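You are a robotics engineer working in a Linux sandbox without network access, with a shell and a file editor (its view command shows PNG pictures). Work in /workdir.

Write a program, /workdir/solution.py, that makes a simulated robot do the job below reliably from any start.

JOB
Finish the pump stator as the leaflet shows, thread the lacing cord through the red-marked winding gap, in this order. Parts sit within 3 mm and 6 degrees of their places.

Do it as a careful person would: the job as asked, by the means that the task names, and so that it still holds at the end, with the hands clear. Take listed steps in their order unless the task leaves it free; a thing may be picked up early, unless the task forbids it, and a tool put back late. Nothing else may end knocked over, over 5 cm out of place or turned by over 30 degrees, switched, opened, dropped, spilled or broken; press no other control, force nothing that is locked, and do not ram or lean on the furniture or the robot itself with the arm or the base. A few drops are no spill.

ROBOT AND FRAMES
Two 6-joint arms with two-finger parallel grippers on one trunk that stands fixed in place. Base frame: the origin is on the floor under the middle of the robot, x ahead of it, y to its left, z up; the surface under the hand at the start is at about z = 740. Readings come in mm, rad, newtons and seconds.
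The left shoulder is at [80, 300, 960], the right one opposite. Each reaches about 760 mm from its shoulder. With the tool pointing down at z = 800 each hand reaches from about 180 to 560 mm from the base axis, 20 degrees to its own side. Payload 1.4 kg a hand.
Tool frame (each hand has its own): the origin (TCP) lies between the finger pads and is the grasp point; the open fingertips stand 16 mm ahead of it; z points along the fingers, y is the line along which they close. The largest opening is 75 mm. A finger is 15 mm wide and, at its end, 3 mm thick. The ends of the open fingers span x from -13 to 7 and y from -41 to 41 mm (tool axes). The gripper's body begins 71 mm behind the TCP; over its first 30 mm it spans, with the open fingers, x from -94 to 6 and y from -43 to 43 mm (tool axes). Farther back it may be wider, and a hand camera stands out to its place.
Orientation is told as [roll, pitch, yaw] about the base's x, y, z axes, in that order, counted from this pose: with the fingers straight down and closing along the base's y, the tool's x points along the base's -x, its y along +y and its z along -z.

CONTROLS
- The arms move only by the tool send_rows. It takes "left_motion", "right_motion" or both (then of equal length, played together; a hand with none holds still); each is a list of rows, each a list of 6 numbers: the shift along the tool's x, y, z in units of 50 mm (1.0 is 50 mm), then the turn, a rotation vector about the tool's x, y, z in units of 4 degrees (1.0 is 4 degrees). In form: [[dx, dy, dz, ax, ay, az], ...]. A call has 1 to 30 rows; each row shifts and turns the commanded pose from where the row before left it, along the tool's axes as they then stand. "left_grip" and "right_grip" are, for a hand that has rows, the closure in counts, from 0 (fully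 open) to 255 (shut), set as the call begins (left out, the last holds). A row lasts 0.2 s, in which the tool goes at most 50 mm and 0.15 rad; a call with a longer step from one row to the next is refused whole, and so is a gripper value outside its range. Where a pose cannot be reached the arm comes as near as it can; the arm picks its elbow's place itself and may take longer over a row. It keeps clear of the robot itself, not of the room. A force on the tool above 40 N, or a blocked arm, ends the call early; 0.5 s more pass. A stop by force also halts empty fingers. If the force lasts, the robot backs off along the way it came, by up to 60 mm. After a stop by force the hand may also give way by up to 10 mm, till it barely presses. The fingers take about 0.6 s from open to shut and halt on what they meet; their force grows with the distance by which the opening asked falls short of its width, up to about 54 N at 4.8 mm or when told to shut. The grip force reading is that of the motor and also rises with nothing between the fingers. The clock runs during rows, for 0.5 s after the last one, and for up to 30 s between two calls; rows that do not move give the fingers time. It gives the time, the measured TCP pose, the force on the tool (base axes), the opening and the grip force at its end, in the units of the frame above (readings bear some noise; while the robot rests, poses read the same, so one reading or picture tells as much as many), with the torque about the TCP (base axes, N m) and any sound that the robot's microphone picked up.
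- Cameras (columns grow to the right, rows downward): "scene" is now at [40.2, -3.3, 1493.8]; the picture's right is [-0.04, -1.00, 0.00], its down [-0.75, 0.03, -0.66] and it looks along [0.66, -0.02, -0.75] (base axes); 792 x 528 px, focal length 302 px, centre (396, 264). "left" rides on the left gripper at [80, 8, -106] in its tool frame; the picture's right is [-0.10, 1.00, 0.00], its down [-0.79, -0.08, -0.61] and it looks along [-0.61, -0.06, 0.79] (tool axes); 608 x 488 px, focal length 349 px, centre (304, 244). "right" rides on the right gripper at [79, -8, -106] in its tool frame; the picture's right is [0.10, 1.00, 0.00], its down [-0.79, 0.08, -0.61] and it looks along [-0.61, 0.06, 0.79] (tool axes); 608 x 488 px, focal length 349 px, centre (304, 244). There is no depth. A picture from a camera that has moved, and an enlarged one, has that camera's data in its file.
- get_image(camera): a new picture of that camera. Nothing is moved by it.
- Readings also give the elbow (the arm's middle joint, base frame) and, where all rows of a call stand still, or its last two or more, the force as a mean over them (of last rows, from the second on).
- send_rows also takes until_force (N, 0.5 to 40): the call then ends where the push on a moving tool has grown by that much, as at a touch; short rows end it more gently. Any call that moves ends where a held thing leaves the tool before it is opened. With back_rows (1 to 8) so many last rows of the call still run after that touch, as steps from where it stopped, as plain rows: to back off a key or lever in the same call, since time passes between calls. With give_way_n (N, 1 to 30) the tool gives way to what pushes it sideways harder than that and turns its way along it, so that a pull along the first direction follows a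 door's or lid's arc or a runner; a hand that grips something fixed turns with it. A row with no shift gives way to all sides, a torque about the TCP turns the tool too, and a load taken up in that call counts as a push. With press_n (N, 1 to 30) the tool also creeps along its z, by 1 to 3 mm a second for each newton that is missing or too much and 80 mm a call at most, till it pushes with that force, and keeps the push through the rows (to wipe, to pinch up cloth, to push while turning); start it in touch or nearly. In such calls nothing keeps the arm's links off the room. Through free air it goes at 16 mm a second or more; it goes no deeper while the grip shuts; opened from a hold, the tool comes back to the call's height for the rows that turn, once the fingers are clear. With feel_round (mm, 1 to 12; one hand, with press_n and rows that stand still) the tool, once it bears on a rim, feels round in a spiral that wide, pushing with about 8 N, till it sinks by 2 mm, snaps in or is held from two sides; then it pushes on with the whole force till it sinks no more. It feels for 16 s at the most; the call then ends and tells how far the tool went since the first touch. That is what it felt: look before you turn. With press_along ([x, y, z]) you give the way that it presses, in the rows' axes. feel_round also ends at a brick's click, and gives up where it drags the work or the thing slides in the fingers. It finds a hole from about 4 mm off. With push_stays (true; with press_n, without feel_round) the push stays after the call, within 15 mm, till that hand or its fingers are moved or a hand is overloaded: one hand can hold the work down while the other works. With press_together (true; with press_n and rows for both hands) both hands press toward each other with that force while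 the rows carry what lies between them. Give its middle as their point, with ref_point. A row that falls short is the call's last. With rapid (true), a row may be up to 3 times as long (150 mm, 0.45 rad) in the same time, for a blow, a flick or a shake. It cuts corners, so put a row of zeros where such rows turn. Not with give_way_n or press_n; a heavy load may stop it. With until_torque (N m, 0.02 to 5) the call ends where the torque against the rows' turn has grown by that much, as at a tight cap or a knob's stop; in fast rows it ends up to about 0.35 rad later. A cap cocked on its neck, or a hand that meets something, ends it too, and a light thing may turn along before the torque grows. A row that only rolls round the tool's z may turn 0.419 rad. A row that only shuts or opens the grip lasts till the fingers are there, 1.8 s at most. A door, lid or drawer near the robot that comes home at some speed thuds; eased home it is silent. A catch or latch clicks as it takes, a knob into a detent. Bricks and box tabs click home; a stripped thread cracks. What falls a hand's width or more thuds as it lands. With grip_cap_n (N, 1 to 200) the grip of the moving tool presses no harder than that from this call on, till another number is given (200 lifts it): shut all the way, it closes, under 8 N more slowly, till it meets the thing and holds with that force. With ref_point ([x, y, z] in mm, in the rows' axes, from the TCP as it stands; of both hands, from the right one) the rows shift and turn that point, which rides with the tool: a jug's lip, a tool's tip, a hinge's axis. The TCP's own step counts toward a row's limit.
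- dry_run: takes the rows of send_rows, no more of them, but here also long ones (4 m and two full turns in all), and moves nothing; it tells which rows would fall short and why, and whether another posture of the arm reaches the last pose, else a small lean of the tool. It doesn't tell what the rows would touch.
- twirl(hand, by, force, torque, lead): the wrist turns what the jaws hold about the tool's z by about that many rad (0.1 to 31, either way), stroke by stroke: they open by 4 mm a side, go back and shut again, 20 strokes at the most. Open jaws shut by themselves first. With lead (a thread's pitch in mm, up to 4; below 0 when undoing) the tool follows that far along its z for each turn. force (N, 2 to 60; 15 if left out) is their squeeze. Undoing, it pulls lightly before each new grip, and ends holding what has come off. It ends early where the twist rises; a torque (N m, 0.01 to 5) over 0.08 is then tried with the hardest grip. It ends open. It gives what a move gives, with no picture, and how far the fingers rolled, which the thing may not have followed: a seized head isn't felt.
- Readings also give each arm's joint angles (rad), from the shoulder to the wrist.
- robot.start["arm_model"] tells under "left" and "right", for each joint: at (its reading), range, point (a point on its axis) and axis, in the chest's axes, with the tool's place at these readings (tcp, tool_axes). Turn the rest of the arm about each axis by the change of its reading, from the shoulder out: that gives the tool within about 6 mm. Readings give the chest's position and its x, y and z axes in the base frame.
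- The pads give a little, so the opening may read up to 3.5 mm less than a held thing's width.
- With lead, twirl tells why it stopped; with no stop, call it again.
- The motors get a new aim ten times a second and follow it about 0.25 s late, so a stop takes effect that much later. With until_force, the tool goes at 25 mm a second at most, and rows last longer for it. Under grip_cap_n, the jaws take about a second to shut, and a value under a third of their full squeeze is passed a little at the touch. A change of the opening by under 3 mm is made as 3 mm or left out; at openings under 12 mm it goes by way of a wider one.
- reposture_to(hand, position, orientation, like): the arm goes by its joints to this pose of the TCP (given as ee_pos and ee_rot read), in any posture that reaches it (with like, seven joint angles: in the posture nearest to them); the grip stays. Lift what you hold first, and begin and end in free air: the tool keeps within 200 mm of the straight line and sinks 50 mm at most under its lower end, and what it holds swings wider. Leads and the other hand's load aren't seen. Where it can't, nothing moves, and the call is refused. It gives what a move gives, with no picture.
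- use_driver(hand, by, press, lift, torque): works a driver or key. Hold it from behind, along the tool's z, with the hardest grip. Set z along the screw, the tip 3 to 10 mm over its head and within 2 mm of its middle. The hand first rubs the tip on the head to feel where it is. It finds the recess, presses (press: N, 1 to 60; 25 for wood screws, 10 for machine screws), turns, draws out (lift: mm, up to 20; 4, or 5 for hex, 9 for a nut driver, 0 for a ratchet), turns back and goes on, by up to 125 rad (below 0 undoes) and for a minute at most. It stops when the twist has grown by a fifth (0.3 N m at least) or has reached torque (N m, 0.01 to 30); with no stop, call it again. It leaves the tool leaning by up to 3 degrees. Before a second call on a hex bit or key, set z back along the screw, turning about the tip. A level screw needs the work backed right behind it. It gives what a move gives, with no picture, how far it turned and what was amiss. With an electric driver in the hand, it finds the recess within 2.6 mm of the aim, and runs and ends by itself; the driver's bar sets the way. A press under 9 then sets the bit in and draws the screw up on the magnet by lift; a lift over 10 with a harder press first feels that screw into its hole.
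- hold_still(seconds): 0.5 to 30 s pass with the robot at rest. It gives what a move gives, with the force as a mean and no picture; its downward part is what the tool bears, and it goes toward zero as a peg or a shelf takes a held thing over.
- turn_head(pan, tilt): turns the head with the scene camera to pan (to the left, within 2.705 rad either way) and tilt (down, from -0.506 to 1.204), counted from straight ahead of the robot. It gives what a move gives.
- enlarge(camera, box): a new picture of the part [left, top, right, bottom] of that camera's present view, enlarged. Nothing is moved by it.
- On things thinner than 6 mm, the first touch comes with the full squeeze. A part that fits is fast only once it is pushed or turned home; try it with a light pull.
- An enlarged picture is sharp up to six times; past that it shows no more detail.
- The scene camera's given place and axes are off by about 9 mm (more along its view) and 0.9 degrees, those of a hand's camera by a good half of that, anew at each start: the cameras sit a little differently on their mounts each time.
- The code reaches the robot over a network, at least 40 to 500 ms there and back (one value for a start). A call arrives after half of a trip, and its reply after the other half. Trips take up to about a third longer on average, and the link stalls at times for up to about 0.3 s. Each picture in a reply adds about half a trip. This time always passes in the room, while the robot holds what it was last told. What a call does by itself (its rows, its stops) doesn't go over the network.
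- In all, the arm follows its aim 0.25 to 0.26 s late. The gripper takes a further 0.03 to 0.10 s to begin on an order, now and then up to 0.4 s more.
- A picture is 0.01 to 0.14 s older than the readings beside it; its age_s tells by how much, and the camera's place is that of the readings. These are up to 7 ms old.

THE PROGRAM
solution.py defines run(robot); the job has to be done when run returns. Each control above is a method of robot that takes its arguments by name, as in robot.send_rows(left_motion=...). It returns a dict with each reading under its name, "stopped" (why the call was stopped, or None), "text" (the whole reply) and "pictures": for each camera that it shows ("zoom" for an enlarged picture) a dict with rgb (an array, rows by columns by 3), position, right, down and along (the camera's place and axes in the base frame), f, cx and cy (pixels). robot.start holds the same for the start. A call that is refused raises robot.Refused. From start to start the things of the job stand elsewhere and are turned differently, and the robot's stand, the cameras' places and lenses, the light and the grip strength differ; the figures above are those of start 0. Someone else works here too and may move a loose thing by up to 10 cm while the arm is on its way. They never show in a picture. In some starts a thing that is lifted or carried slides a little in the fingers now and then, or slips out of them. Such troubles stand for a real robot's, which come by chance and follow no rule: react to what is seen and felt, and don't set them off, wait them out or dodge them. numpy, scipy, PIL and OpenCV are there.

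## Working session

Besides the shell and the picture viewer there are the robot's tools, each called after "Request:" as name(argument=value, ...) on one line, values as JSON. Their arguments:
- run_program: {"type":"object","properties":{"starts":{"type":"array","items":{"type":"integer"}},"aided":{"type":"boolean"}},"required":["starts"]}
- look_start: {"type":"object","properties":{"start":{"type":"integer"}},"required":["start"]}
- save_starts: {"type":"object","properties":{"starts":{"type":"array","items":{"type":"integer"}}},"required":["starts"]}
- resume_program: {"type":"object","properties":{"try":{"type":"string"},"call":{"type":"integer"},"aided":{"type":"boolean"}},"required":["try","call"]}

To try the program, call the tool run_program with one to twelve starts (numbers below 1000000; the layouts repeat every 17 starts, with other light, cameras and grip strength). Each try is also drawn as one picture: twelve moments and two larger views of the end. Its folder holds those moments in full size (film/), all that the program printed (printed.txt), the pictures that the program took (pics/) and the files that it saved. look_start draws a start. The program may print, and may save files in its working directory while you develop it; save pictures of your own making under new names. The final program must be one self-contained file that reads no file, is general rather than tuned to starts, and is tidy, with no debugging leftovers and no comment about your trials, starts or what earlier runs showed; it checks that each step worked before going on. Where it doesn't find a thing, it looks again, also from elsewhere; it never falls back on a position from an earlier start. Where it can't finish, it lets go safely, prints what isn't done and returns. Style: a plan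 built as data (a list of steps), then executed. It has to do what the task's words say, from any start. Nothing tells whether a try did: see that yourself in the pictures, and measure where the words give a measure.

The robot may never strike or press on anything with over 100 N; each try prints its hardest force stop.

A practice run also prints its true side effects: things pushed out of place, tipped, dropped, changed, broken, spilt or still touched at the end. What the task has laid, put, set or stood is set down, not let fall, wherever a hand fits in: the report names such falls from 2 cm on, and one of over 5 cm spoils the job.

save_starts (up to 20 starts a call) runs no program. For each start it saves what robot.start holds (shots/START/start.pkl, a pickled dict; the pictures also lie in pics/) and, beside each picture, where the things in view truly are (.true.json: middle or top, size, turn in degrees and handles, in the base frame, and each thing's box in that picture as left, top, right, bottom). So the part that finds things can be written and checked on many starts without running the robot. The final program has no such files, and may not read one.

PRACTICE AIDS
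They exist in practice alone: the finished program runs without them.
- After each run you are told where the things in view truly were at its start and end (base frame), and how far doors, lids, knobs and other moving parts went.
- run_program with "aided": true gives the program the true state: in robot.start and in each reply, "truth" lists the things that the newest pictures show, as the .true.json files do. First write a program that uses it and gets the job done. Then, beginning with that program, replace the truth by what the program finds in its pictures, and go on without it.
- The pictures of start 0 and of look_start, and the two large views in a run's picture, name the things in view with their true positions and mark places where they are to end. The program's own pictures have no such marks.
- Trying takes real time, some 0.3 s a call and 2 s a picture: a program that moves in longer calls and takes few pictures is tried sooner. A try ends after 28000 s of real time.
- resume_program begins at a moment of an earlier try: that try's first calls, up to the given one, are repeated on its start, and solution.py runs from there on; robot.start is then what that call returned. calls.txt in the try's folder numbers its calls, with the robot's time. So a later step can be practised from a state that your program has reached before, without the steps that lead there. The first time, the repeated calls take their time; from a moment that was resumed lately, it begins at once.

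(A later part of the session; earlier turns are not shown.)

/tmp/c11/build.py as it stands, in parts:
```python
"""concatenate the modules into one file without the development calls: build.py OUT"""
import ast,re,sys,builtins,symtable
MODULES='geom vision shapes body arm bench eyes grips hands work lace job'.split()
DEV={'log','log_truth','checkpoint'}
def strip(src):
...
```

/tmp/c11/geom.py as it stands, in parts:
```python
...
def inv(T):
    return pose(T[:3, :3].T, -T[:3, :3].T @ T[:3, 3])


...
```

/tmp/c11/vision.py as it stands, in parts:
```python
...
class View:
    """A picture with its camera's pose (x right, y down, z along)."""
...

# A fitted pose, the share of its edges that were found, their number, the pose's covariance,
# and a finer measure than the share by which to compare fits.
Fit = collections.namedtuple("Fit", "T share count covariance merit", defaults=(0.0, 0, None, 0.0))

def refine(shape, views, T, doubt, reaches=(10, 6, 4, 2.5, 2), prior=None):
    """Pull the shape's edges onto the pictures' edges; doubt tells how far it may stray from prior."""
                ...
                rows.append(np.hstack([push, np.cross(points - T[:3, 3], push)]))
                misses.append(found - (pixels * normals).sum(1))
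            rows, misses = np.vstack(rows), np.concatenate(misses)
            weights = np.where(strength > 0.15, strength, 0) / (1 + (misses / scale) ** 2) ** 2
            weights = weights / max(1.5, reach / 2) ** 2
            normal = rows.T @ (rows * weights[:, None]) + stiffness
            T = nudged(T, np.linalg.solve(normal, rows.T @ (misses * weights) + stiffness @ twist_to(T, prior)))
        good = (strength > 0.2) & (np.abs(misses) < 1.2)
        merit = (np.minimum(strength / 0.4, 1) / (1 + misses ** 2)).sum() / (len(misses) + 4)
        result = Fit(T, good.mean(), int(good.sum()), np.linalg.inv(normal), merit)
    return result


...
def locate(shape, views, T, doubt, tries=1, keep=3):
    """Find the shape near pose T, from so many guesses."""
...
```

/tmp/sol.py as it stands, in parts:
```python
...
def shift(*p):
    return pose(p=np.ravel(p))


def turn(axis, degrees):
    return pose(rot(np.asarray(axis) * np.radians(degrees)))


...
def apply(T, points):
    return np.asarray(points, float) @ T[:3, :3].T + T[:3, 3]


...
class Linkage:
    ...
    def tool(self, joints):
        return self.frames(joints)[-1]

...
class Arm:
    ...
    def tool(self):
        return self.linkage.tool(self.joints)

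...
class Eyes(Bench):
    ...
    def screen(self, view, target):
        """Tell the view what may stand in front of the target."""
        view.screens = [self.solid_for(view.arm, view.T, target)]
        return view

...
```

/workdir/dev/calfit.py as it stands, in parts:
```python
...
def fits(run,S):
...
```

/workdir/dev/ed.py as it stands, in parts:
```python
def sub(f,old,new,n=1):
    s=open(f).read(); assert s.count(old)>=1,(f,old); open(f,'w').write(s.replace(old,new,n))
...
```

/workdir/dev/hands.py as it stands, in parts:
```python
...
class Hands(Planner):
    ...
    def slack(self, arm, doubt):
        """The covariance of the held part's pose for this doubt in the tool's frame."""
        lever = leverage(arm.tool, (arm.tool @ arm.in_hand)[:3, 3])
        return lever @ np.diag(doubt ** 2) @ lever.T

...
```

View /tmp/s.png

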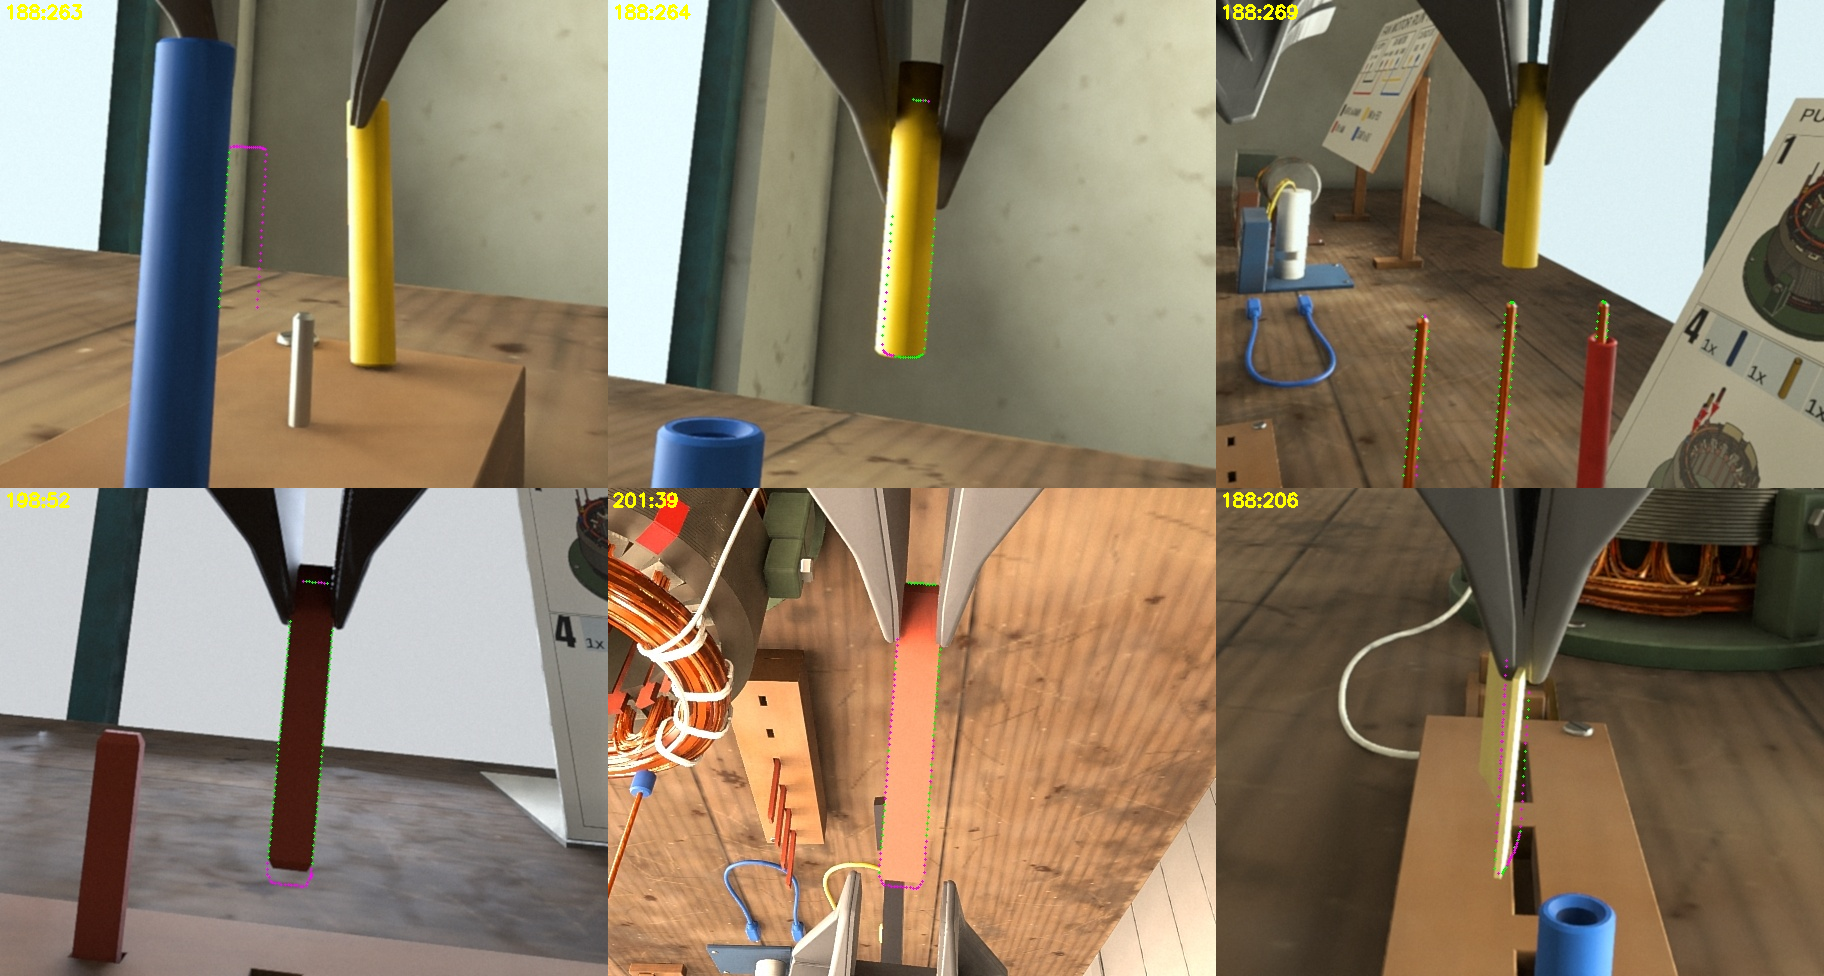

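```bash
cd /workdir/dev; nproc; cat py; cat > /tmp/e.py <<'E'
from ed import *
sub('vision.py','''# A fitted pose, the share of its edges that were found, their number, the pose's covariance,
# and a finer measure than the share by which to compare fits.
Fit = collections.namedtuple("Fit", "T share count covariance merit", defaults=(0.0, 0, None, 0.0))''',
'''# A fitted pose, the share of its edges that were found, their number, the pose's covariance, a finer measure
# than the share by which to compare fits, and the same for the few edges that fix a slim shape lengthwise.
Fit = collections.namedtuple("Fit", "T share count covariance merit ends", defaults=(0.0, 0, None, 0.0, 0.0))''')
sub('vision.py','''        merit = (np.minimum(strength / 0.4, 1) / (1 + misses ** 2)).sum() / (len(misses) + 4)
        result = Fit(T, good.mean(), int(good.sum()), np.linalg.inv(normal), merit)
''','''        merits = np.minimum(strength / 0.4, 1) / (1 + misses ** 2)
        normals = np.vstack([match[2] for match in matches])
        endwise = (normals @ np.linalg.eigh(normals.T @ normals)[1][:, 0]) ** 2
        result = Fit(T, good.mean(), int(good.sum()), np.linalg.inv(normal),
                     merits.sum() / (len(merits) + 4), merits @ endwise / (endwise.sum() + 2))
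''')
sub('build.py',"'checkpoint'}","'checkpoint','log_held'}")
E
./py /tmp/e.py; cat > heldtest.py <<'E'
import devlog,pickle,glob,cv2,builtins,traceback,sys,multiprocessing as mp
builtins.traceback=traceback; devlog.STATE['offline']=True
from job import *
builtins.log=lambda *a,**k:None
def load(f):
    d=pickle.load(open(f,'rb')); T=d['T']
    v=View(dict(rgb=cv2.imdecode(d['png'],1),f=d['f'],cx=d['centre'][0]+.5,cy=d['centre'][1]+.5,right=T[:3,0],down=T[:3,1],along=T[:3,2],position=T[:3,3]))
    v.arm=d['arm']; d['job'].screen(v,d['arm'].held); return d,v
def gap(part,A,B):
    p=np.array([[0,0,0],[0,0,part.LENGTH]]); return np.linalg.norm(apply(A,p)-apply(B,p),axis=1).max()
def both(job,arm,view,in_hand,expected):
    part,prior=arm.held,arm.tool@expected
    fit=refine(part,[view],arm.tool@in_hand,job.slack(arm,job.SNUG),(8,5,3,2),prior)
    other=locate(part,[view],prior,job.slack(arm,job.SLID),8,2)
    return fit._replace(covariance=None),other._replace(covariance=None)
def one(f):
    d,v=load(f); job,arm=d['job'],d['arm']; part=arm.held
    if isinstance(part,(Bodkin,)): return None
    rng=np.random.default_rng(hash(f[-12:])%1000 if 0 else int(f[-8:-4]))
    fit,other=both(job,arm,v,arm.in_hand,arm.expected)
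    out=dict(f=f,kind=part.NAME.split()[-1],caller=d['caller'],may=d['may'],seated=part.seated,fit=fit,other=other,gap=gap(part,fit.T,other.T),slides=[])
    for k in range(2 if not isinstance(part,Separator) and not part.seated else 0):
        a=rng.uniform(0,6.3); r=rng.uniform(3,7) if k==0 else rng.uniform(0,3); ang=0 if k==0 else rng.choice([-1,1])*rng.uniform(4,10)
        S=shift(r*np.cos(a),0,r*np.sin(a))@shift(0,0,11)@turn(Y,ang)@shift(0,0,-11); P=S@inv(arm.tool)@fit.T
        a,b=both(job,arm,v,P,P)
        out['slides'].append((a,b,gap(part,a.T,fit.T),gap(part,b.T,fit.T),gap(part,a.T,b.T)))
    return out
if __name__=='__main__':
    fs=sorted(glob.glob('/tmp/held/*/*.pkl'))
    with mp.Pool() as p: R=[r for r in p.map(one,fs,8) if r]
    pickle.dump(R,open('/tmp/heldres.pkl','wb')); print(len(R))
E
time ./py heldtest.py
```

```text
2
#!/bin/bash
OMP_NUM_THREADS=1 PYTHONPATH=/workdir/dev:$PYTHONPATH exec python3 "$@"
1098
real	4m24.379s
user	8m26.370s
sys	0m12.078s
```

```bash
cd /workdir/dev; cat > heldan.py <<'E'
from heldtest import *
R=pickle.load(open('/tmp/heldres.pkl','rb'))
for kind in ('wedge','sleeve','separator'):
  for caller,seated in (('inspect',False),('measure',False),('measure',True)):
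    v=[r for r in R if r['kind']==kind and r['caller']==caller and r['seated']==seated]
    print(kind,caller,seated,len(v),'share',np.percentile([r['fit'].share for r in v],[2,10,50]),'ends',np.percentile([r['fit'].ends for r in v],[2,10,25,50]),'differ',sum(r['gap']>2 for r in v))
print()
for r in sorted(R,key=lambda r:r['fit'].ends-r['other'].ends)[:45]:
    a,b=r['fit'],r['other']
    print(r['f'][10:-4],r['kind'],r['caller'][:4],int(r['may']),int(r['seated']),f"gap {r['gap']:.1f} | {a.share:.2f} {a.merit:.2f} {a.ends:.2f} {a.count} | {b.share:.2f} {b.merit:.2f} {b.ends:.2f} {b.count}")
E
./py heldan.py
```

```text
wedge inspect False 92 share [0.73 0.9  0.99] ends [0.19 0.85 0.88 0.9 ] differ 6
wedge measure False 72 share [0.87 0.93 0.99] ends [0.53 0.77 0.84 0.87] differ 8
wedge measure True 368 share [0.   0.68 0.84] ends [0.   0.55 0.77 0.81] differ 46
sleeve inspect False 36 share [0.54 0.73 0.95] ends [0.44 0.7  0.83 0.88] differ 4
sleeve measure False 45 share [0.61 0.72 0.87] ends [0.61 0.68 0.74 0.83] differ 4
sleeve measure True 219 share [0.67 0.75 0.95] ends [0.62 0.74 0.81 0.86] differ 19
separator inspect False 56 share [0.35 0.58 0.91] ends [0.12 0.28 0.51 0.66] differ 23
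separator measure False 37 share [0.43 0.65 0.87] ends [0.19 0.34 0.52 0.66] differ 8
separator measure True 173 share [0.45 0.68 0.9 ] ends [0.   0.   0.   0.49] differ 21

193/0056 wedge insp 1 0 gap 5.1 | 0.78 0.72 0.04 88 | 1.00 0.93 0.90 121
198/0134 wedge insp 1 0 gap 4.3 | 0.75 0.70 0.19 87 | 1.00 0.91 0.89 104
193/0053 wedge insp 1 0 gap 4.6 | 0.62 0.59 0.17 71 | 0.83 0.79 0.83 100
197/0293 separator insp 1 0 gap 1.8 | 0.79 0.70 0.04 61 | 0.96 0.87 0.70 72
198/0153 wedge meas 1 1 gap 5.4 | 0.75 0.63 0.29 65 | 0.80 0.70 0.80 69
188/0507 sleeve insp 1 0 gap 6.7 | 0.27 0.28 0.08 19 | 0.70 0.59 0.55 43
189/0099 wedge meas 1 1 gap 13.2 | 0.00 0.00 0.00 0 | 0.47 0.43 0.46 15
198/0136 wedge meas 1 0 gap 4.4 | 0.74 0.62 0.30 87 | 0.91 0.80 0.71 100
198/0332 separator meas 0 1 gap 1.2 | 0.90 0.78 0.00 43 | 1.00 0.86 0.39 49
198/0143 wedge meas 1 1 gap 4.7 | 0.71 0.56 0.22 84 | 0.78 0.65 0.56 82
202/0404 separator insp 1 0 gap 4.4 | 0.33 0.28 0.15 35 | 0.49 0.39 0.47 48
202/0525 sleeve meas 0 1 gap 4.1 | 0.73 0.62 0.56 56 | 0.99 0.82 0.88 77
193/0449 separator meas 0 1 gap 3.0 | 0.76 0.68 0.27 78 | 0.89 0.78 0.57 90
191/0388 separator meas 0 1 gap 1.6 | 0.73 0.64 0.05 30 | 0.82 0.71 0.35 31
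202/0462 sleeve insp 1 0 gap 3.7 | 0.78 0.65 0.64 61 | 0.74 0.69 0.92 59
202/0479 sleeve meas 0 1 gap 3.4 | 0.73 0.68 0.64 56 | 0.91 0.85 0.92 73
190/0126 wedge meas 1 0 gap 3.3 | 0.92 0.82 0.60 100 | 1.00 0.92 0.88 107
202/0474 sleeve meas 0 1 gap 3.4 | 0.71 0.66 0.63 55 | 0.90 0.85 0.91 72
202/0549 sleeve meas 1 1 gap 2.6 | 0.84 0.73 0.51 64 | 0.99 0.83 0.79 76
189/0114 wedge meas 1 0 gap 6.1 | 0.90 0.83 0.50 102 | 0.92 0.77 0.76 101
202/0517 sleeve meas 0 0 gap 5.3 | 0.58 0.60 0.62 45 | 0.96 0.79 0.87 74
193/0437 separator insp 1 0 gap 2.4 | 0.89 0.71 0.29 90 | 0.96 0.82 0.54 95
191/0404 sleeve insp 1 0 gap 2.8 | 0.87 0.76 0.59 65 | 0.99 0.77 0.84 75
202/0532 sleeve meas 0 1 gap 7.7 | 0.57 0.52 0.55 43 | 0.96 0.82 0.80 74
202/0529 sleeve meas 0 1 gap 6.2 | 0.64 0.58 0.62 49 | 1.00 0.84 0.86 77
193/0455 separator meas 0 1 gap 3.5 | 0.86 0.69 0.29 86 | 0.88 0.76 0.53 89
202/0468 sleeve meas 0 0 gap 3.4 | 0.65 0.64 0.68 50 | 0.78 0.72 0.91 62
201/0102 wedge insp 1 0 gap 3.0 | 0.39 0.31 0.44 41 | 0.47 0.36 0.67 50
191/0384 separator meas 0 1 gap 2.4 | 0.75 0.67 0.04 40 | 0.83 0.71 0.27 43
202/0511 sleeve insp 1 0 gap 5.0 | 0.88 0.73 0.68 67 | 0.70 0.65 0.90 55
194/0494 sleeve meas 0 1 gap 2.0 | 0.85 0.79 0.67 63 | 1.00 0.90 0.88 75
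198/0147 wedge meas 1 1 gap 4.6 | 0.66 0.57 0.31 78 | 0.73 0.63 0.52 77
191/0465 sleeve meas 1 1 gap 2.2 | 0.89 0.83 0.69 67 | 0.97 0.90 0.90 76
201/0335 separator meas 0 0 gap 0.6 | 0.95 0.71 0.29 54 | 0.98 0.76 0.50 54
191/0359 separator insp 1 0 gap 2.8 | 0.86 0.68 0.16 68 | 0.88 0.72 0.36 64
190/0123 wedge insp 1 0 gap 1.8 | 0.98 0.83 0.64 108 | 0.97 0.88 0.83 106
202/0539 sleeve meas 0 1 gap 5.8 | 0.99 0.64 0.63 76 | 0.96 0.80 0.80 74
194/0115 wedge meas 1 0 gap 4.3 | 0.93 0.84 0.59 102 | 0.95 0.76 0.76 105
193/0443 separator meas 0 0 gap 2.4 | 0.87 0.77 0.40 89 | 0.94 0.82 0.56 94
194/0365 separator insp 1 0 gap 3.0 | 0.56 0.44 0.19 80 | 0.56 0.46 0.35 74
197/0417 separator meas 0 1 gap 1.3 | 0.95 0.75 0.45 83 | 0.96 0.80 0.60 86
194/0499 sleeve meas 0 1 gap 2.4 | 1.00 0.84 0.74 74 | 1.00 0.91 0.89 75
194/0468 sleeve meas 0 1 gap 5.2 | 0.69 0.62 0.64 54 | 0.78 0.71 0.78 49
189/0348 separator meas 0 0 gap 1.0 | 0.72 0.64 0.65 62 | 0.76 0.66 0.78 61
194/0515 sleeve meas 0 1 gap 1.2 | 0.84 0.77 0.68 62 | 0.92 0.84 0.80 69
```

```bash
cd /workdir/dev; cat > /tmp/z.py <<'E'
from heldtest import *
R=pickle.load(open('/tmp/heldres.pkl','rb'))
old=lambda a,b:a.share<0.7 and b.share>max(a.share+0.25,0.65) and b.count>40
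def new(m,s=0.65): return lambda a,b: min(a.share,a.ends)<0.7 and b.share>s and b.count>40 and (b.share>a.share+0.25 or b.merit+b.ends>a.merit+a.ends+m)
def only(m,s=0.65): return lambda a,b: min(a.share,a.ends)<0.7 and b.share>s and b.count>40 and (b.share+b.ends>a.share+a.ends+m)
for name,rule in [('old',old)]+[(m,new(m)) for m in (0.25,0.35,0.45)]+[(f'only{m}',only(m)) for m in (0.25,0.35,0.45)]:
    print(name)
    for kind in ('wedge','sleeve','separator'):
        v=[r for r in R if r['kind']==kind]
        acc=[r['f'][10:-4] for r in v if r['may'] and rule(r['fit'],r['other'])]
        line=f'  {kind} real accepts {acc}'
        for k in (0,1) if kind!='separator' else ():
            s=[r['slides'][k] for r in v if r['slides'] and r['fit'].ends>0.75]
            took=np.array([rule(a,b) for a,b,*_ in s]); ea=np.array([x[2] for x in s]); eb=np.array([x[3] for x in s])
            line+=f'\n      {"shift turn".split()[k]} n={len(s)} noticed {took.sum()} (err {np.percentile(eb[took],[50,90]) if took.any() else 0}); unnoticed with err>2.5: {(ea[~took]>2.5).sum()}, of those with ends>0.7: {sum(x[0].ends>0.7 and x[2]>2.5 for x,t in zip(s,took) if not t)}'
        print(line)
E
./py /tmp/z.py
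```

```text
old
  wedge real accepts []
      shift n=152 noticed 17 (err [0.64 1.73]); unnoticed with err>2.5: 119, of those with ends>0.7: 10
      turn n=152 noticed 13 (err [1.51 3.82]); unnoticed with err>2.5: 124, of those with ends>0.7: 29
  sleeve real accepts ['188/0507']
      shift n=59 noticed 39 (err [0.92 2.37]); unnoticed with err>2.5: 19, of those with ends>0.7: 2
      turn n=59 noticed 12 (err [0.7  1.85]); unnoticed with err>2.5: 40, of those with ends>0.7: 21
  separator real accepts []
0.25
  wedge real accepts ['190/0126', '193/0053', '193/0056', '198/0134', '198/0136', '198/0143', '198/0147', '198/0153']
      shift n=152 noticed 128 (err [0.98 2.6 ]); unnoticed with err>2.5: 11, of those with ends>0.7: 10
      turn n=152 noticed 107 (err [0.9  3.04]); unnoticed with err>2.5: 35, of those with ends>0.7: 29
  sleeve real accepts ['188/0507', '191/0404', '191/0465', '202/0462', '202/0549']
      shift n=59 noticed 55 (err [1.02 2.64]); unnoticed with err>2.5: 3, of those with ends>0.7: 2
      turn n=59 noticed 28 (err [0.95 2.15]); unnoticed with err>2.5: 24, of those with ends>0.7: 21
  separator real accepts ['193/0437', '197/0293']
0.35
  wedge real accepts ['190/0126', '193/0053', '193/0056', '198/0134', '198/0136', '198/0143', '198/0153']
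      shift n=152 noticed 125 (err [0.95 2.4 ]); unnoticed with err>2.5: 14, of those with ends>0.7: 10
      turn n=152 noticed 99 (err [0.9  3.07]); unnoticed with err>2.5: 43, of those with ends>0.7: 29
  sleeve real accepts ['188/0507', '202/0549']
      shift n=59 noticed 51 (err [1.04 2.73]); unnoticed with err>2.5: 7, of those with ends>0.7: 2
      turn n=59 noticed 25 (err [0.88 2.17]); unnoticed with err>2.5: 27, of those with ends>0.7: 21
  separator real accepts ['193/0437', '197/0293']
0.45
  wedge real accepts ['193/0053', '193/0056', '198/0134', '198/0136', '198/0153']
      shift n=152 noticed 119 (err [0.89 2.48]); unnoticed with err>2.5: 20, of those with ends>0.7: 10
      turn n=152 noticed 88 (err [0.89 3.08]); unnoticed with err>2.5: 54, of those with ends>0.7: 29
  sleeve real accepts ['188/0507']
      shift n=59 noticed 47 (err [0.97 2.45]); unnoticed with err>2.5: 11, of those with ends>0.7: 2
      turn n=59 noticed 20 (err [0.71 2.22]); unnoticed with err>2.5: 32, of those with ends>0.7: 21
  separator real accepts ['197/0293']
only0.25
  wedge real accepts ['189/0114', '190/0126', '193/0053', '193/0056', '198/0134', '198/0136', '198/0143', '198/0147', '198/0153']
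      shift n=152 noticed 128 (err [0.98 2.6 ]); unnoticed with err>2.5: 11, of those with ends>0.7: 10
      turn n=152 noticed 109 (err [0.89 3.03]); unnoticed with err>2.5: 33, of those with ends>0.7: 28
  sleeve real accepts ['188/0507', '191/0404', '191/0465', '202/0549']
      shift n=59 noticed 55 (err [1.02 2.64]); unnoticed with err>2.5: 3, of those with ends>0.7: 2
      turn n=59 noticed 28 (err [0.95 2.26]); unnoticed with err>2.5: 24, of those with ends>0.7: 21
  separator real accepts ['193/0437', '197/0293', '201/0441']
only0.35
  wedge real accepts ['190/0126', '193/0053', '193/0056', '198/0134', '198/0136', '198/0143', '198/0153']
      shift n=152 noticed 124 (err [0.96 2.41]); unnoticed with err>2.5: 15, of those with ends>0.7: 10
      turn n=152 noticed 100 (err [0.91 3.07]); unnoticed with err>2.5: 42, of those with ends>0.7: 29
  sleeve real accepts ['188/0507', '191/0404', '202/0549']
      shift n=59 noticed 51 (err [1.04 2.73]); unnoticed with err>2.5: 7, of those with ends>0.7: 2
      turn n=59 noticed 27 (err [0.93 2.16]); unnoticed with err>2.5: 25, of those with ends>0.7: 21
  separator real accepts ['197/0293']
only0.45
  wedge real accepts ['193/0053', '193/0056', '198/0134', '198/0136', '198/0153']
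      shift n=152 noticed 117 (err [0.87 2.37]); unnoticed with err>2.5: 22, of those with ends>0.7: 10
      turn n=152 noticed 88 (err [0.89 3.08]); unnoticed with err>2.5: 54, of those with ends>0.7: 29
  sleeve real accepts ['188/0507']
      shift n=59 noticed 48 (err [1.   2.57]); unnoticed with err>2.5: 10, of those with ends>0.7: 2
      turn n=59 noticed 22 (err [0.8 2.2]); unnoticed with err>2.5: 30, of those with ends>0.7: 21
  separator real accepts ['197/0293']
```

```bash
cd /workdir/dev; wc -l *.py | tail -40; cat hands.py
```

```text
    13 e12.py
    23 e2.py
    23 e3.py
    26 e4.py
    35 e5.py
    37 e6.py
    29 e7.py
    57 e8.py
    41 e9.py
     4 ed.py
     9 ends.py
   238 eyes.py
    18 fake.py
    35 feas.py
    26 feas2.py
    28 fing.py
   114 geom.py
   326 grips.py
   331 hands.py
    10 heldan.py
    31 heldtest.py
   101 job.py
    40 kin.py
   151 lace.py
     7 mo.py
    29 off.py
    38 old_grips.py
    74 old_work.py
     4 ov.py
     8 psheet.py
    37 reach.py
    34 rep173.py
    29 resid.py
   315 shapes.py
    17 sheet.py
    10 taps.py
   302 vision.py
   249 work.py
    56 xl.py
  3782 total
from grips import *

# ---------------------------------------------------------------- taking hold of parts


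class Hands(Planner):
    DRIFT = np.diag(spread(0.8, 0.4) ** 2)
    SNUG = np.r_[1.2, 0.4, 1.2, np.radians([1, 2, 1])]
    SLID = np.r_[5, 0.4, 5, np.radians([1.5, 10, 1.5])]

    def settle(self, arm, goal, tolerance, tries=5):
        """Bring the tool to the goal by its readings, but no deeper than what it bears on."""
        moving = arm.glide(goal)
        for _ in range(tries):
            miss = twist_to(arm.tool, goal)[:3]
            log("  settle", miss, arm.force)
            miss[2] *= miss[2] > 0 or arm.force[2] < 3.5
            if not moving or np.linalg.norm(miss * (1, 1, 0.7)) < tolerance:
                break
            moving = arm.glide(shift(0.8 * miss) @ arm.aim)

    def lead(self, arm, carried, goal, way, step, force=3.5, steer=0.6):
        """Advance a pose that rides on the tool along this way to the goal; False if it bears on something first."""
        lag = max(arm.lag @ way, 0)
        for _ in range(30):
            here = arm.tool @ carried
            miss = twist_to(here, goal)
            ahead = miss[:3] @ way
            log("  lead", ahead, miss[:3] - ahead * way, "lag", arm.lag, arm.force)
            if ahead < 1.2:
                return True
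            if -arm.force @ way > force or arm.lag @ way > lag + 12:
                break
            advance = min(ahead, max(ahead / 2, 2.5), step) * way + steer * (miss[:3] - ahead * way)
            turning = steer * miss[3:] * (np.linalg.norm(miss[3:]) > np.radians(1))
            if not arm.glide(nudged(here, np.r_[advance, turning]) @ inv(here) @ arm.aim, pause=2):
                break
        return False

    def exposed(self, part):
        """Points along a part that are not sunk in a rack, the stator or a hand."""
        points = apply(part.T, part.spine(0, part.LENGTH))
        covered = self.solid_for(None, HERE, part)(points)
        return points if covered.all() else points[~covered]

    def look_at(self, arm, part, doubt, tries, wider=None):
        """Find a part in a hand's own picture, as that arm's readings place it; a poor fit is tried again with the wider doubt."""
        stray = np.sqrt(np.diag(doubt)[:3].max())
        view = self.screen(self.photo(arm, part.centre, part.LENGTH + 25 + 5 * stray), part)
        fit = locate(part, [view], part.T, doubt, tries)
        if fit.share < 0.7 and wider is not None:
            other = locate(part, [view], part.T, wider, 8)
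            log("  wide", fit.share, "->", other.share, other.count, twist_to(part.T, other.T))
            fit = other if other.share > max(fit.share + 0.15, 0.75) else fit
        log("look", arm.name, part.NAME, fit.share, fit.count, twist_to(part.T, fit.T),
            np.sqrt(np.diag(fit.covariance))[:3] if fit.count else None, view=view, items=[(part, fit.T)])
        return fit if fit.count >= 15 else Fit(part.T)

    def lookout(self, arm, part, tool, again):
        """A posture near this hold from which the part is seen from another side."""
        near = arm.joints_for(tool @ shift(-Z * self.BACK_OFF)) + self.chance.normal(0, 0.4 * again, 6)
        unwanted = np.array([unit(part.centre - (tool @ arm.mount)[:3, 3]), part.T[:3, 2]])
        others = [arm.partner.joints] if arm.partner.held else []
        alike = 0.8 if part.racked or others else 0.4

        def cost(sights, postures):
            return np.abs(postures - near) @ (2, 2, 1, 1, 1, 0.5) + 10 * np.maximum(np.abs(sights @ unwanted.T) - alike, 0).sum(1)

        try:
            return self.vantage(arm, self.exposed(part), part, cost, (0 if others else 15, 70), (170, 240), others)
        except Unreachable:
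            return arm.joints_for(tool @ shift(-Z * self.BACK_OFF))

    def make_out(self, arm, part, hold, doubt, opening, demands=(0.72, 0.62, 0.52, 0.45)):
        """Look at a part from one place after another till the best fit meets the demand; gives it with its sight line, or None."""
        sightings = []
        for again, demand in enumerate(demands):
            self.travel(arm, self.lookout(arm, part, part.T @ hold.T, again > 0), opening)
            fit = self.look_at(arm, part, np.diag(doubt ** 2) * (3 if again else 1), 24 if again else 8)
            sightings.append((fit, np.r_[unit(part.centre - arm.camera[:3, 3]), 0, 0, 0]))
            best = max(sightings, key=lambda sighting: sighting[0].share)
            if best[0].share > demand:
                return best
        return None

    def close_in(self, arm, part, hold, doubt):
        """Steer a hand to just short of its hold on a part, by its own pictures."""
        sighting = self.make_out(arm, part, hold, doubt, hold.opening)
        if not sighting:
            raise Trouble(f"the {part.NAME} is not to be seen in the other hand") if arm.partner.held else Lost(part)
        fit, sight = sighting
        if part.racked and not arm.partner.held:
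            family = next(family for family in self.racks if isinstance(part, family))
            self.move_rack(family, apply(fit.T, part.middle) - part.centre, part)
        part.T, doubt = fit.T, fit.covariance + 3 * self.DRIFT
        self.travel(arm, arm.joints_for(part.T @ hold.T @ shift(-Z * self.BACK_OFF)))
        self.settle(arm, part.T @ hold.T @ shift(-Z * 14), 2.5)
        fit = self.look_at(arm, part, doubt, 3, doubt + np.outer(sight, sight) * 6 ** 2)
        if fit.share > 0.4:
            part.T = fit.T

    def grasp(self, arm, part, hold, doubt):
        """Shut the fingers on a part; the hands may still creep meanwhile, so the hold is read off afterward."""
        self.close_in(arm, part, hold, doubt)
        offered = inv(arm.partner.tool) @ part.T
        self.settle(arm, part.T @ hold.T, 1.2)
        log("closing", bool(arm.partner.held), twist_to(HERE, inv(part.T @ hold.T) @ arm.tool))
        shut = any(arm.rest(5 if hold.force > 8 else 14, opening=0, grip_cap_n=hold.force) for _ in range(2))
        astray = twist_to(HERE, inv((arm.partner.tool @ offered if arm.partner.held else part.T) @ hold.T) @ arm.tool)
        log("closed", arm.opening, astray, arm.force)
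        if not shut or not -3.5 < arm.opening - hold.width < 2 or arm.opening < min(hold.width - 2, 0.7):
            part.lost, part.misses = not (part.racked or arm.partner.held), part.misses + 1
            self.back_off(arm, hold.opening)
            raise Trouble(f"the fingers missed the {part.NAME}")
        arm.keep(part, Hold(hold.T @ nudged(HERE, astray * (1, 0, 1, 0, 1, 0)), hold.width))

    def back_off(self, arm, opening):
        arm.held = None
        arm.rest(4, opening=opening)
        arm.glide(arm.aim @ shift(-Z * (self.BACK_OFF + 10)))

    def move_rack(self, family, way, without):
        """Where one part of a rack proves to stand elsewhere, so does the rest of that rack."""
        way = way * (1, 1, 0)
        self.racks[family] = [(middle + way, half) for middle, half in self.racks[family]]
        for part in self.standing([without]):
            if isinstance(part, family) and part.racked and not part.seated:
                part.T = shift(way) @ part.T

    def slack(self, arm, doubt):
        """The covariance of the held part's pose for this doubt in the tool's frame."""
        lever = leverage(arm.tool, (arm.tool @ arm.in_hand)[:3, 3])
        return lever @ np.diag(doubt ** 2) @ lever.T

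    def fit_held(self, arm, view, may_have_slid=True):
        """Find the held part in its own hand's picture; a fit that is too poor has no covariance."""
        part, prior = arm.held, arm.tool @ arm.expected
        self.screen(view, part)
        log_held(self, arm, view, may_have_slid)
        fit = refine(part, [view], arm.tool @ arm.in_hand, self.slack(arm, self.SNUG), (8, 5, 3, 2), prior)
        if fit.share < 0.7 and may_have_slid:
            other = locate(part, [view], prior, self.slack(arm, self.SLID), 8, 2)
            log("  wide", other.share, other.count, twist_to(HERE, inv(prior) @ other.T))
            if other.share > max(fit.share + 0.25, 0.65) and other.count > 40:
                log("SLID")
                fit = other
                arm.keep(part, Hold(inv(fit.T) @ arm.tool, arm.hold.width))
        log("held", part.NAME, fit.share, fit.count, twist_to(HERE, inv(prior) @ fit.T), view=view, items=[(part, fit.T)])
        if fit.share < 0.3:
            return Fit(part.T)
        arm.in_hand, part.T = inv(arm.tool) @ fit.T, fit.T
        return fit

    def inspect(self, arm):
        """See how the held part sits in the fingers."""
        arm.held.T = arm.tool @ arm.in_hand
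        return self.fit_held(arm, self.photo(arm, arm.held.centre, arm.held.LENGTH + 40))

    def pick(self, chain):
        """Take a part up; where it doesn't show in the fingers, its place has to be empty."""
        (arm, hold), part = chain.links[0], chain.part
        doubt = np.r_[7, 7, 3.2, np.radians([2, 2, 2])] if part.racked else spread(3.5, 2)
        part.T = part.home = chain.start
        self.grasp(arm, part, hold, doubt)
        part.home, part.seated = part.T, False
        arm.glide(shift(Z * 40) @ arm.aim, 6)
        if self.inspect(arm).share < (0.6 if hold.width < 2 else 0.3):
            part.T = part.home
            if self.make_out(arm, part, hold, doubt, None, (0.72,)):
                arm.held = None
                raise Trouble(f"the fingers missed the {part.NAME}")
            part.T = arm.tool @ arm.in_hand

    def hand_over(self, chain):
        (giver, given), (taker, taken) = chain.links[:2]
        part = giver.held
        self.travel(giver, giver.joints_for(self.meeting(giver, given, taken)))
        self.inspect(giver)
        if giver.hold is given:
            checkpoint(self, "meeting")
            self.grasp(taker, part, taken, spread(4, 2))
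            self.back_off(giver, given.opening)
            self.inspect(taker)

    def sight_rests(self, view, trusted):
        """Make a hand camera's picture agree with the bodkin's rests, if it shows them; a trusted one tells where they are."""
        boxes = self.racks[Separator][-3:]
        origin, stray = shift(boxes[1][0]), 7 if trusted else 4
        rests = Rests([(middle - origin[:3, 3], half) for middle, half in boxes])
        view.screens = [lambda points: np.any([(np.abs(points - middle) < half - 0.3).all(1) for middle, half in self.boxes], 0)]
        fit = locate(rests, [view], origin, np.r_[stray, stray, 3, np.radians([0.5, 0.5, 1])], 12, 5)
        log("rests", fit.share, fit.count, twist_to(origin, fit.T), view=view, items=[(rests, fit.T)])
        if fit.share > 0.55 and fit.count > 60:
            way = twist_to(origin, fit.T)[:3] * (trusted, trusted, 0)
            self.move_rack(Separator, way, None)
            view.T = shift(way) @ origin @ inv(fit.T) @ view.T

    def hovering(self, part, T):
        """The gap between a part at this pose and what it would rest on."""
        return self.gap(np.insert(apply(T, part.spots), 3, 0, 1), [part])

    def set_down(self, arm, tools):
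        """Lower the held part onto the bench under the roomiest of these tool poses, and let go."""
        part = arm.held
        tools = [shift(Z * (BENCH + 15 - min(apply(T @ arm.in_hand, part.spots)[:, 2].min(), T[2, 3] - 16))) @ T for T in tools]
        tool = max(tools, key=lambda T: min(arm.spare(T), self.clearance(arm, arm.joints_for(T))))
        self.travel(arm, arm.joints_for(tool))
        self.lead(arm, HERE, shift(-Z * 25) @ tool, -Z, 4)
        part.T, part.lost = arm.tool @ arm.in_hand, True
        self.back_off(arm, arm.hold.opening)

    def put_away(self, arm):
        """Lay the held part on a free spot of the bench; one that bears on something is let go where it is."""
        if self.hovering(arm.held, arm.tool @ arm.in_hand) > 1:
            spots = itertools.product((-140, -180, -220), (0, 60, -60, 120, -120), (0, 40, -40))
            self.set_down(arm, [shift(x, y, 0) @ tool_axes(heading, 35) for x, y, heading in spots])
        else:
            self.back_off(arm, arm.hold.opening)

    def refit_lying(self, part, view, T, camera, doubt):
        """Fit a lying part, which another camera saw at T, trying all resting poses that look the same from there."""
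        centre, axis = apply(T, part.middle), T[:3, 2]
        sight = unit(centre - camera[:3, 3])
        hinge = unit(np.cross(sight, axis))
        poses = [shift(centre + sight * depth) @ headed(turn(hinge, angle)[:3, :3] @ axis) @ inv(headed(axis)) @ shift(-centre) @ T
                 for depth in np.arange(-15, 16, 3.0) for angle in range(-32, 33, 4)]
        covariance = np.diag(doubt ** 2)
        covariance[:3, :3] += np.outer(sight, sight) * 6 ** 2
        covariance[3:, 3:] += np.outer(hinge, hinge) * np.radians(10) ** 2
        lever = leverage(shift(centre), T[:3, 3])
        resting = [each for each in poses if abs(self.hovering(part, each)) < 1.9]
        return best_fit(part, [view], resting, 2.5 * doubt[0], T, lever @ covariance @ lever.T)

    def weigh(self, part, view, guesses, camera, doubt, demand):
        """The best of these rated poses, which that camera gave, after a fit to another picture that meets the demand."""
        fits = [(merit, self.refit_lying(part, view, T, camera, doubt)) for merit, T in guesses]
        rated = [(merit + fit.merit + part.favour(view, fit.T), fit.T) for merit, fit in fits if fit.share > demand and fit.count > 20]
        rated = sorted(rated, key=lambda guess: -guess[0])[:4]
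        log("study", [(round(m, 2), round(f.merit, 2), round(f.share, 2), apply(f.T, part.middle).round(1), f.T[2, :3].round(2)) for m, f in fits],
            view=view, items=[(part, rated[0][1])] if rated else [])
        if not rated:
            raise Lost(part)
        return rated

    def study(self, part, camera, strayed):
        """Find out from two sides how a lying part lies; that camera has told roughly where. One that has strayed must show clearly."""
        arm = self.nearest(part.centre)
        guesses, doubt = [(0, part.T @ S) for S in part.LOOKALIKES], spread(3, 3)
        for elevations, trusted in (((65, 85), True), ((25, 40), False)):
            def cost(sights, postures):
                return np.abs(postures - arm.joints).max(1) + 5 * np.abs(sights @ part.T[:3, 2])

            self.travel(arm, self.vantage(arm, self.exposed(part), part, cost, elevations, (170, 240)))
            view = self.photo(arm, part.centre, part.LENGTH + 70)
            self.sight_rests(view, trusted)
            guesses = self.weigh(part, self.screen(view, part), guesses, camera, doubt, 0.58 if strayed and trusted else 0.35)
            part.T, camera, doubt = guesses[0][1], view.T, spread(1.2, 1.2)
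        for _ in range(3):
            part.T = shift(-Z * np.clip(self.hovering(part, part.T), -1.2, 1.2)) @ part.T
        return part.T

    def find(self, part):
        """Search the bench for a lying part; one that lies nowhere may still stand in its rack."""
        part.lost = True
        for T, camera in itertools.islice(self.sightings(part), 8):
            with contextlib.suppress(Lost, Unreachable):
                part.T = self.study(type(part)(T), camera, np.hypot(*(apply(T, part.middle) - part.centre)[:2]) > 60)
                part.lost = part.racked = part.seated = False
                log_truth(part.NAME)
                return
        if not part.racked:
            raise Lost(part)
        part.T, part.lost = part.home, False

    def way_out(self, part):
        """The level way into the open for a lying part, or None if nothing stands close beside it."""
        def gap(way, distance, rise):
            return self.hovering(part, shift(way * distance + Z * rise) @ part.T)

        ways = unit(np.cross(Z, part.T[:3, 2])) * [[1], [-1]]
        if min(gap(way, distance, 2) for way in ways for distance in range(2, 23, 2)) > 0:
            return None
        return max(ways, key=lambda way: sum(gap(way, distance, 2 + distance / 4) for distance in range(2, 29, 2)))

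    def carry_out(self, chain, way):
        """Lift a part that is hemmed in and put it down in the open."""
        arm, hold = chain.links[0]
        self.pick(chain)
        self.set_down(arm, [shift(way * distance) @ chain.start @ hold.T for distance in (25, 30, 35)])

    def cord_pinches(self, arm, part):
        """Look down on the cord that leaves a lying part; gives tool poses astride it, those nearest to the part first."""
        points = apply(part.T, part.spine(0, part.LENGTH + 15))
        self.travel(arm, self.vantage(arm, points, part, self.nearness(arm), (70, 85), (170, 240)))
        view = self.photo(arm, points.mean(0), part.LENGTH + 85)
        self.sight_rests(view, True)
        seen = locate(part, [self.screen(view, part)], part.T, spread(3, 1.5), 12).T
        log("cord", view=view, items=[(part, seen)])
        frames = part.cord(view, seen)
        rises = [next(rise for rise in itertools.count() if self.gap(np.r_[T[:3, 3] + Z * rise, 1.2][None], [part]) > 0) for T in frames]
        return [shift(Z * min(rises[k - 2:k + 3])) @ frames[k] @ tool_axes(heading, tilt) @ shift(1 - Gripper.FRONT, 0, -Gripper.TIP)
                for k in range(6, len(frames)) for heading in (0, 180, 30, 210, -30, 150) for tilt in (20, 8, 35)]

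    def towing(self, part, way, opening):
        """An arm, a roomy pose of its tool astride the part's cord, and the haul that takes the part along this way."""
        nearest = self.nearest(part.centre)
        for arm in (nearest, nearest.partner):
            for margin, tool in itertools.product((8, 4, 0), self.cord_pinches(arm, part)):
                pinched = (apply(tool, Z * Gripper.TIP) - part.tail) * (1, 1, 0)
                haul = way * (np.linalg.norm(pinched) - pinched @ way + 22)
                stroke = np.array([shift(Z * 30) @ tool, tool, shift(haul + Z * 9) @ tool])
                if arm.spare(stroke).min() > 12 and all(self.room_at(arm, T, opening + margin, part) > 0.5 for T in stroke):
                    log("tow", margin, haul, arm.name, tool[:3, 2], apply(tool, (6, 0, 16)))
                    return arm, tool, haul
        raise Trouble(f"no finger reaches the {part.NAME}")

    def tow(self, part, way, opening=12):
        """Pinch the cord of a part that no grip fits round, and draw it along this way."""
        part.misses = 0
        arm, tool, haul = self.towing(part, way, opening)
        self.travel(arm, arm.joints_for(shift(Z * 30) @ tool), opening)
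        self.settle(arm, shift(Z * 6) @ tool, 2)
        self.lead(arm, HERE, shift(-Z * 8) @ tool, -Z, 2.5)
        log("astride", view=self.photo(arm, part.tail, 100))
        arm.rest(5, opening=0, grip_cap_n=20)
        log("pinched", arm.opening, view=self.photo(arm, part.tail, 100))
        part.T, part.lost = shift(way * 15) @ part.T, True
        arm.glide(shift(Z * 9) @ arm.tool, 4)
        arm.glide(shift(haul) @ arm.aim, 4)
        log("towed", arm.opening, view=self.photo(arm, part.tail, 140))
        self.back_off(arm, opening)
```

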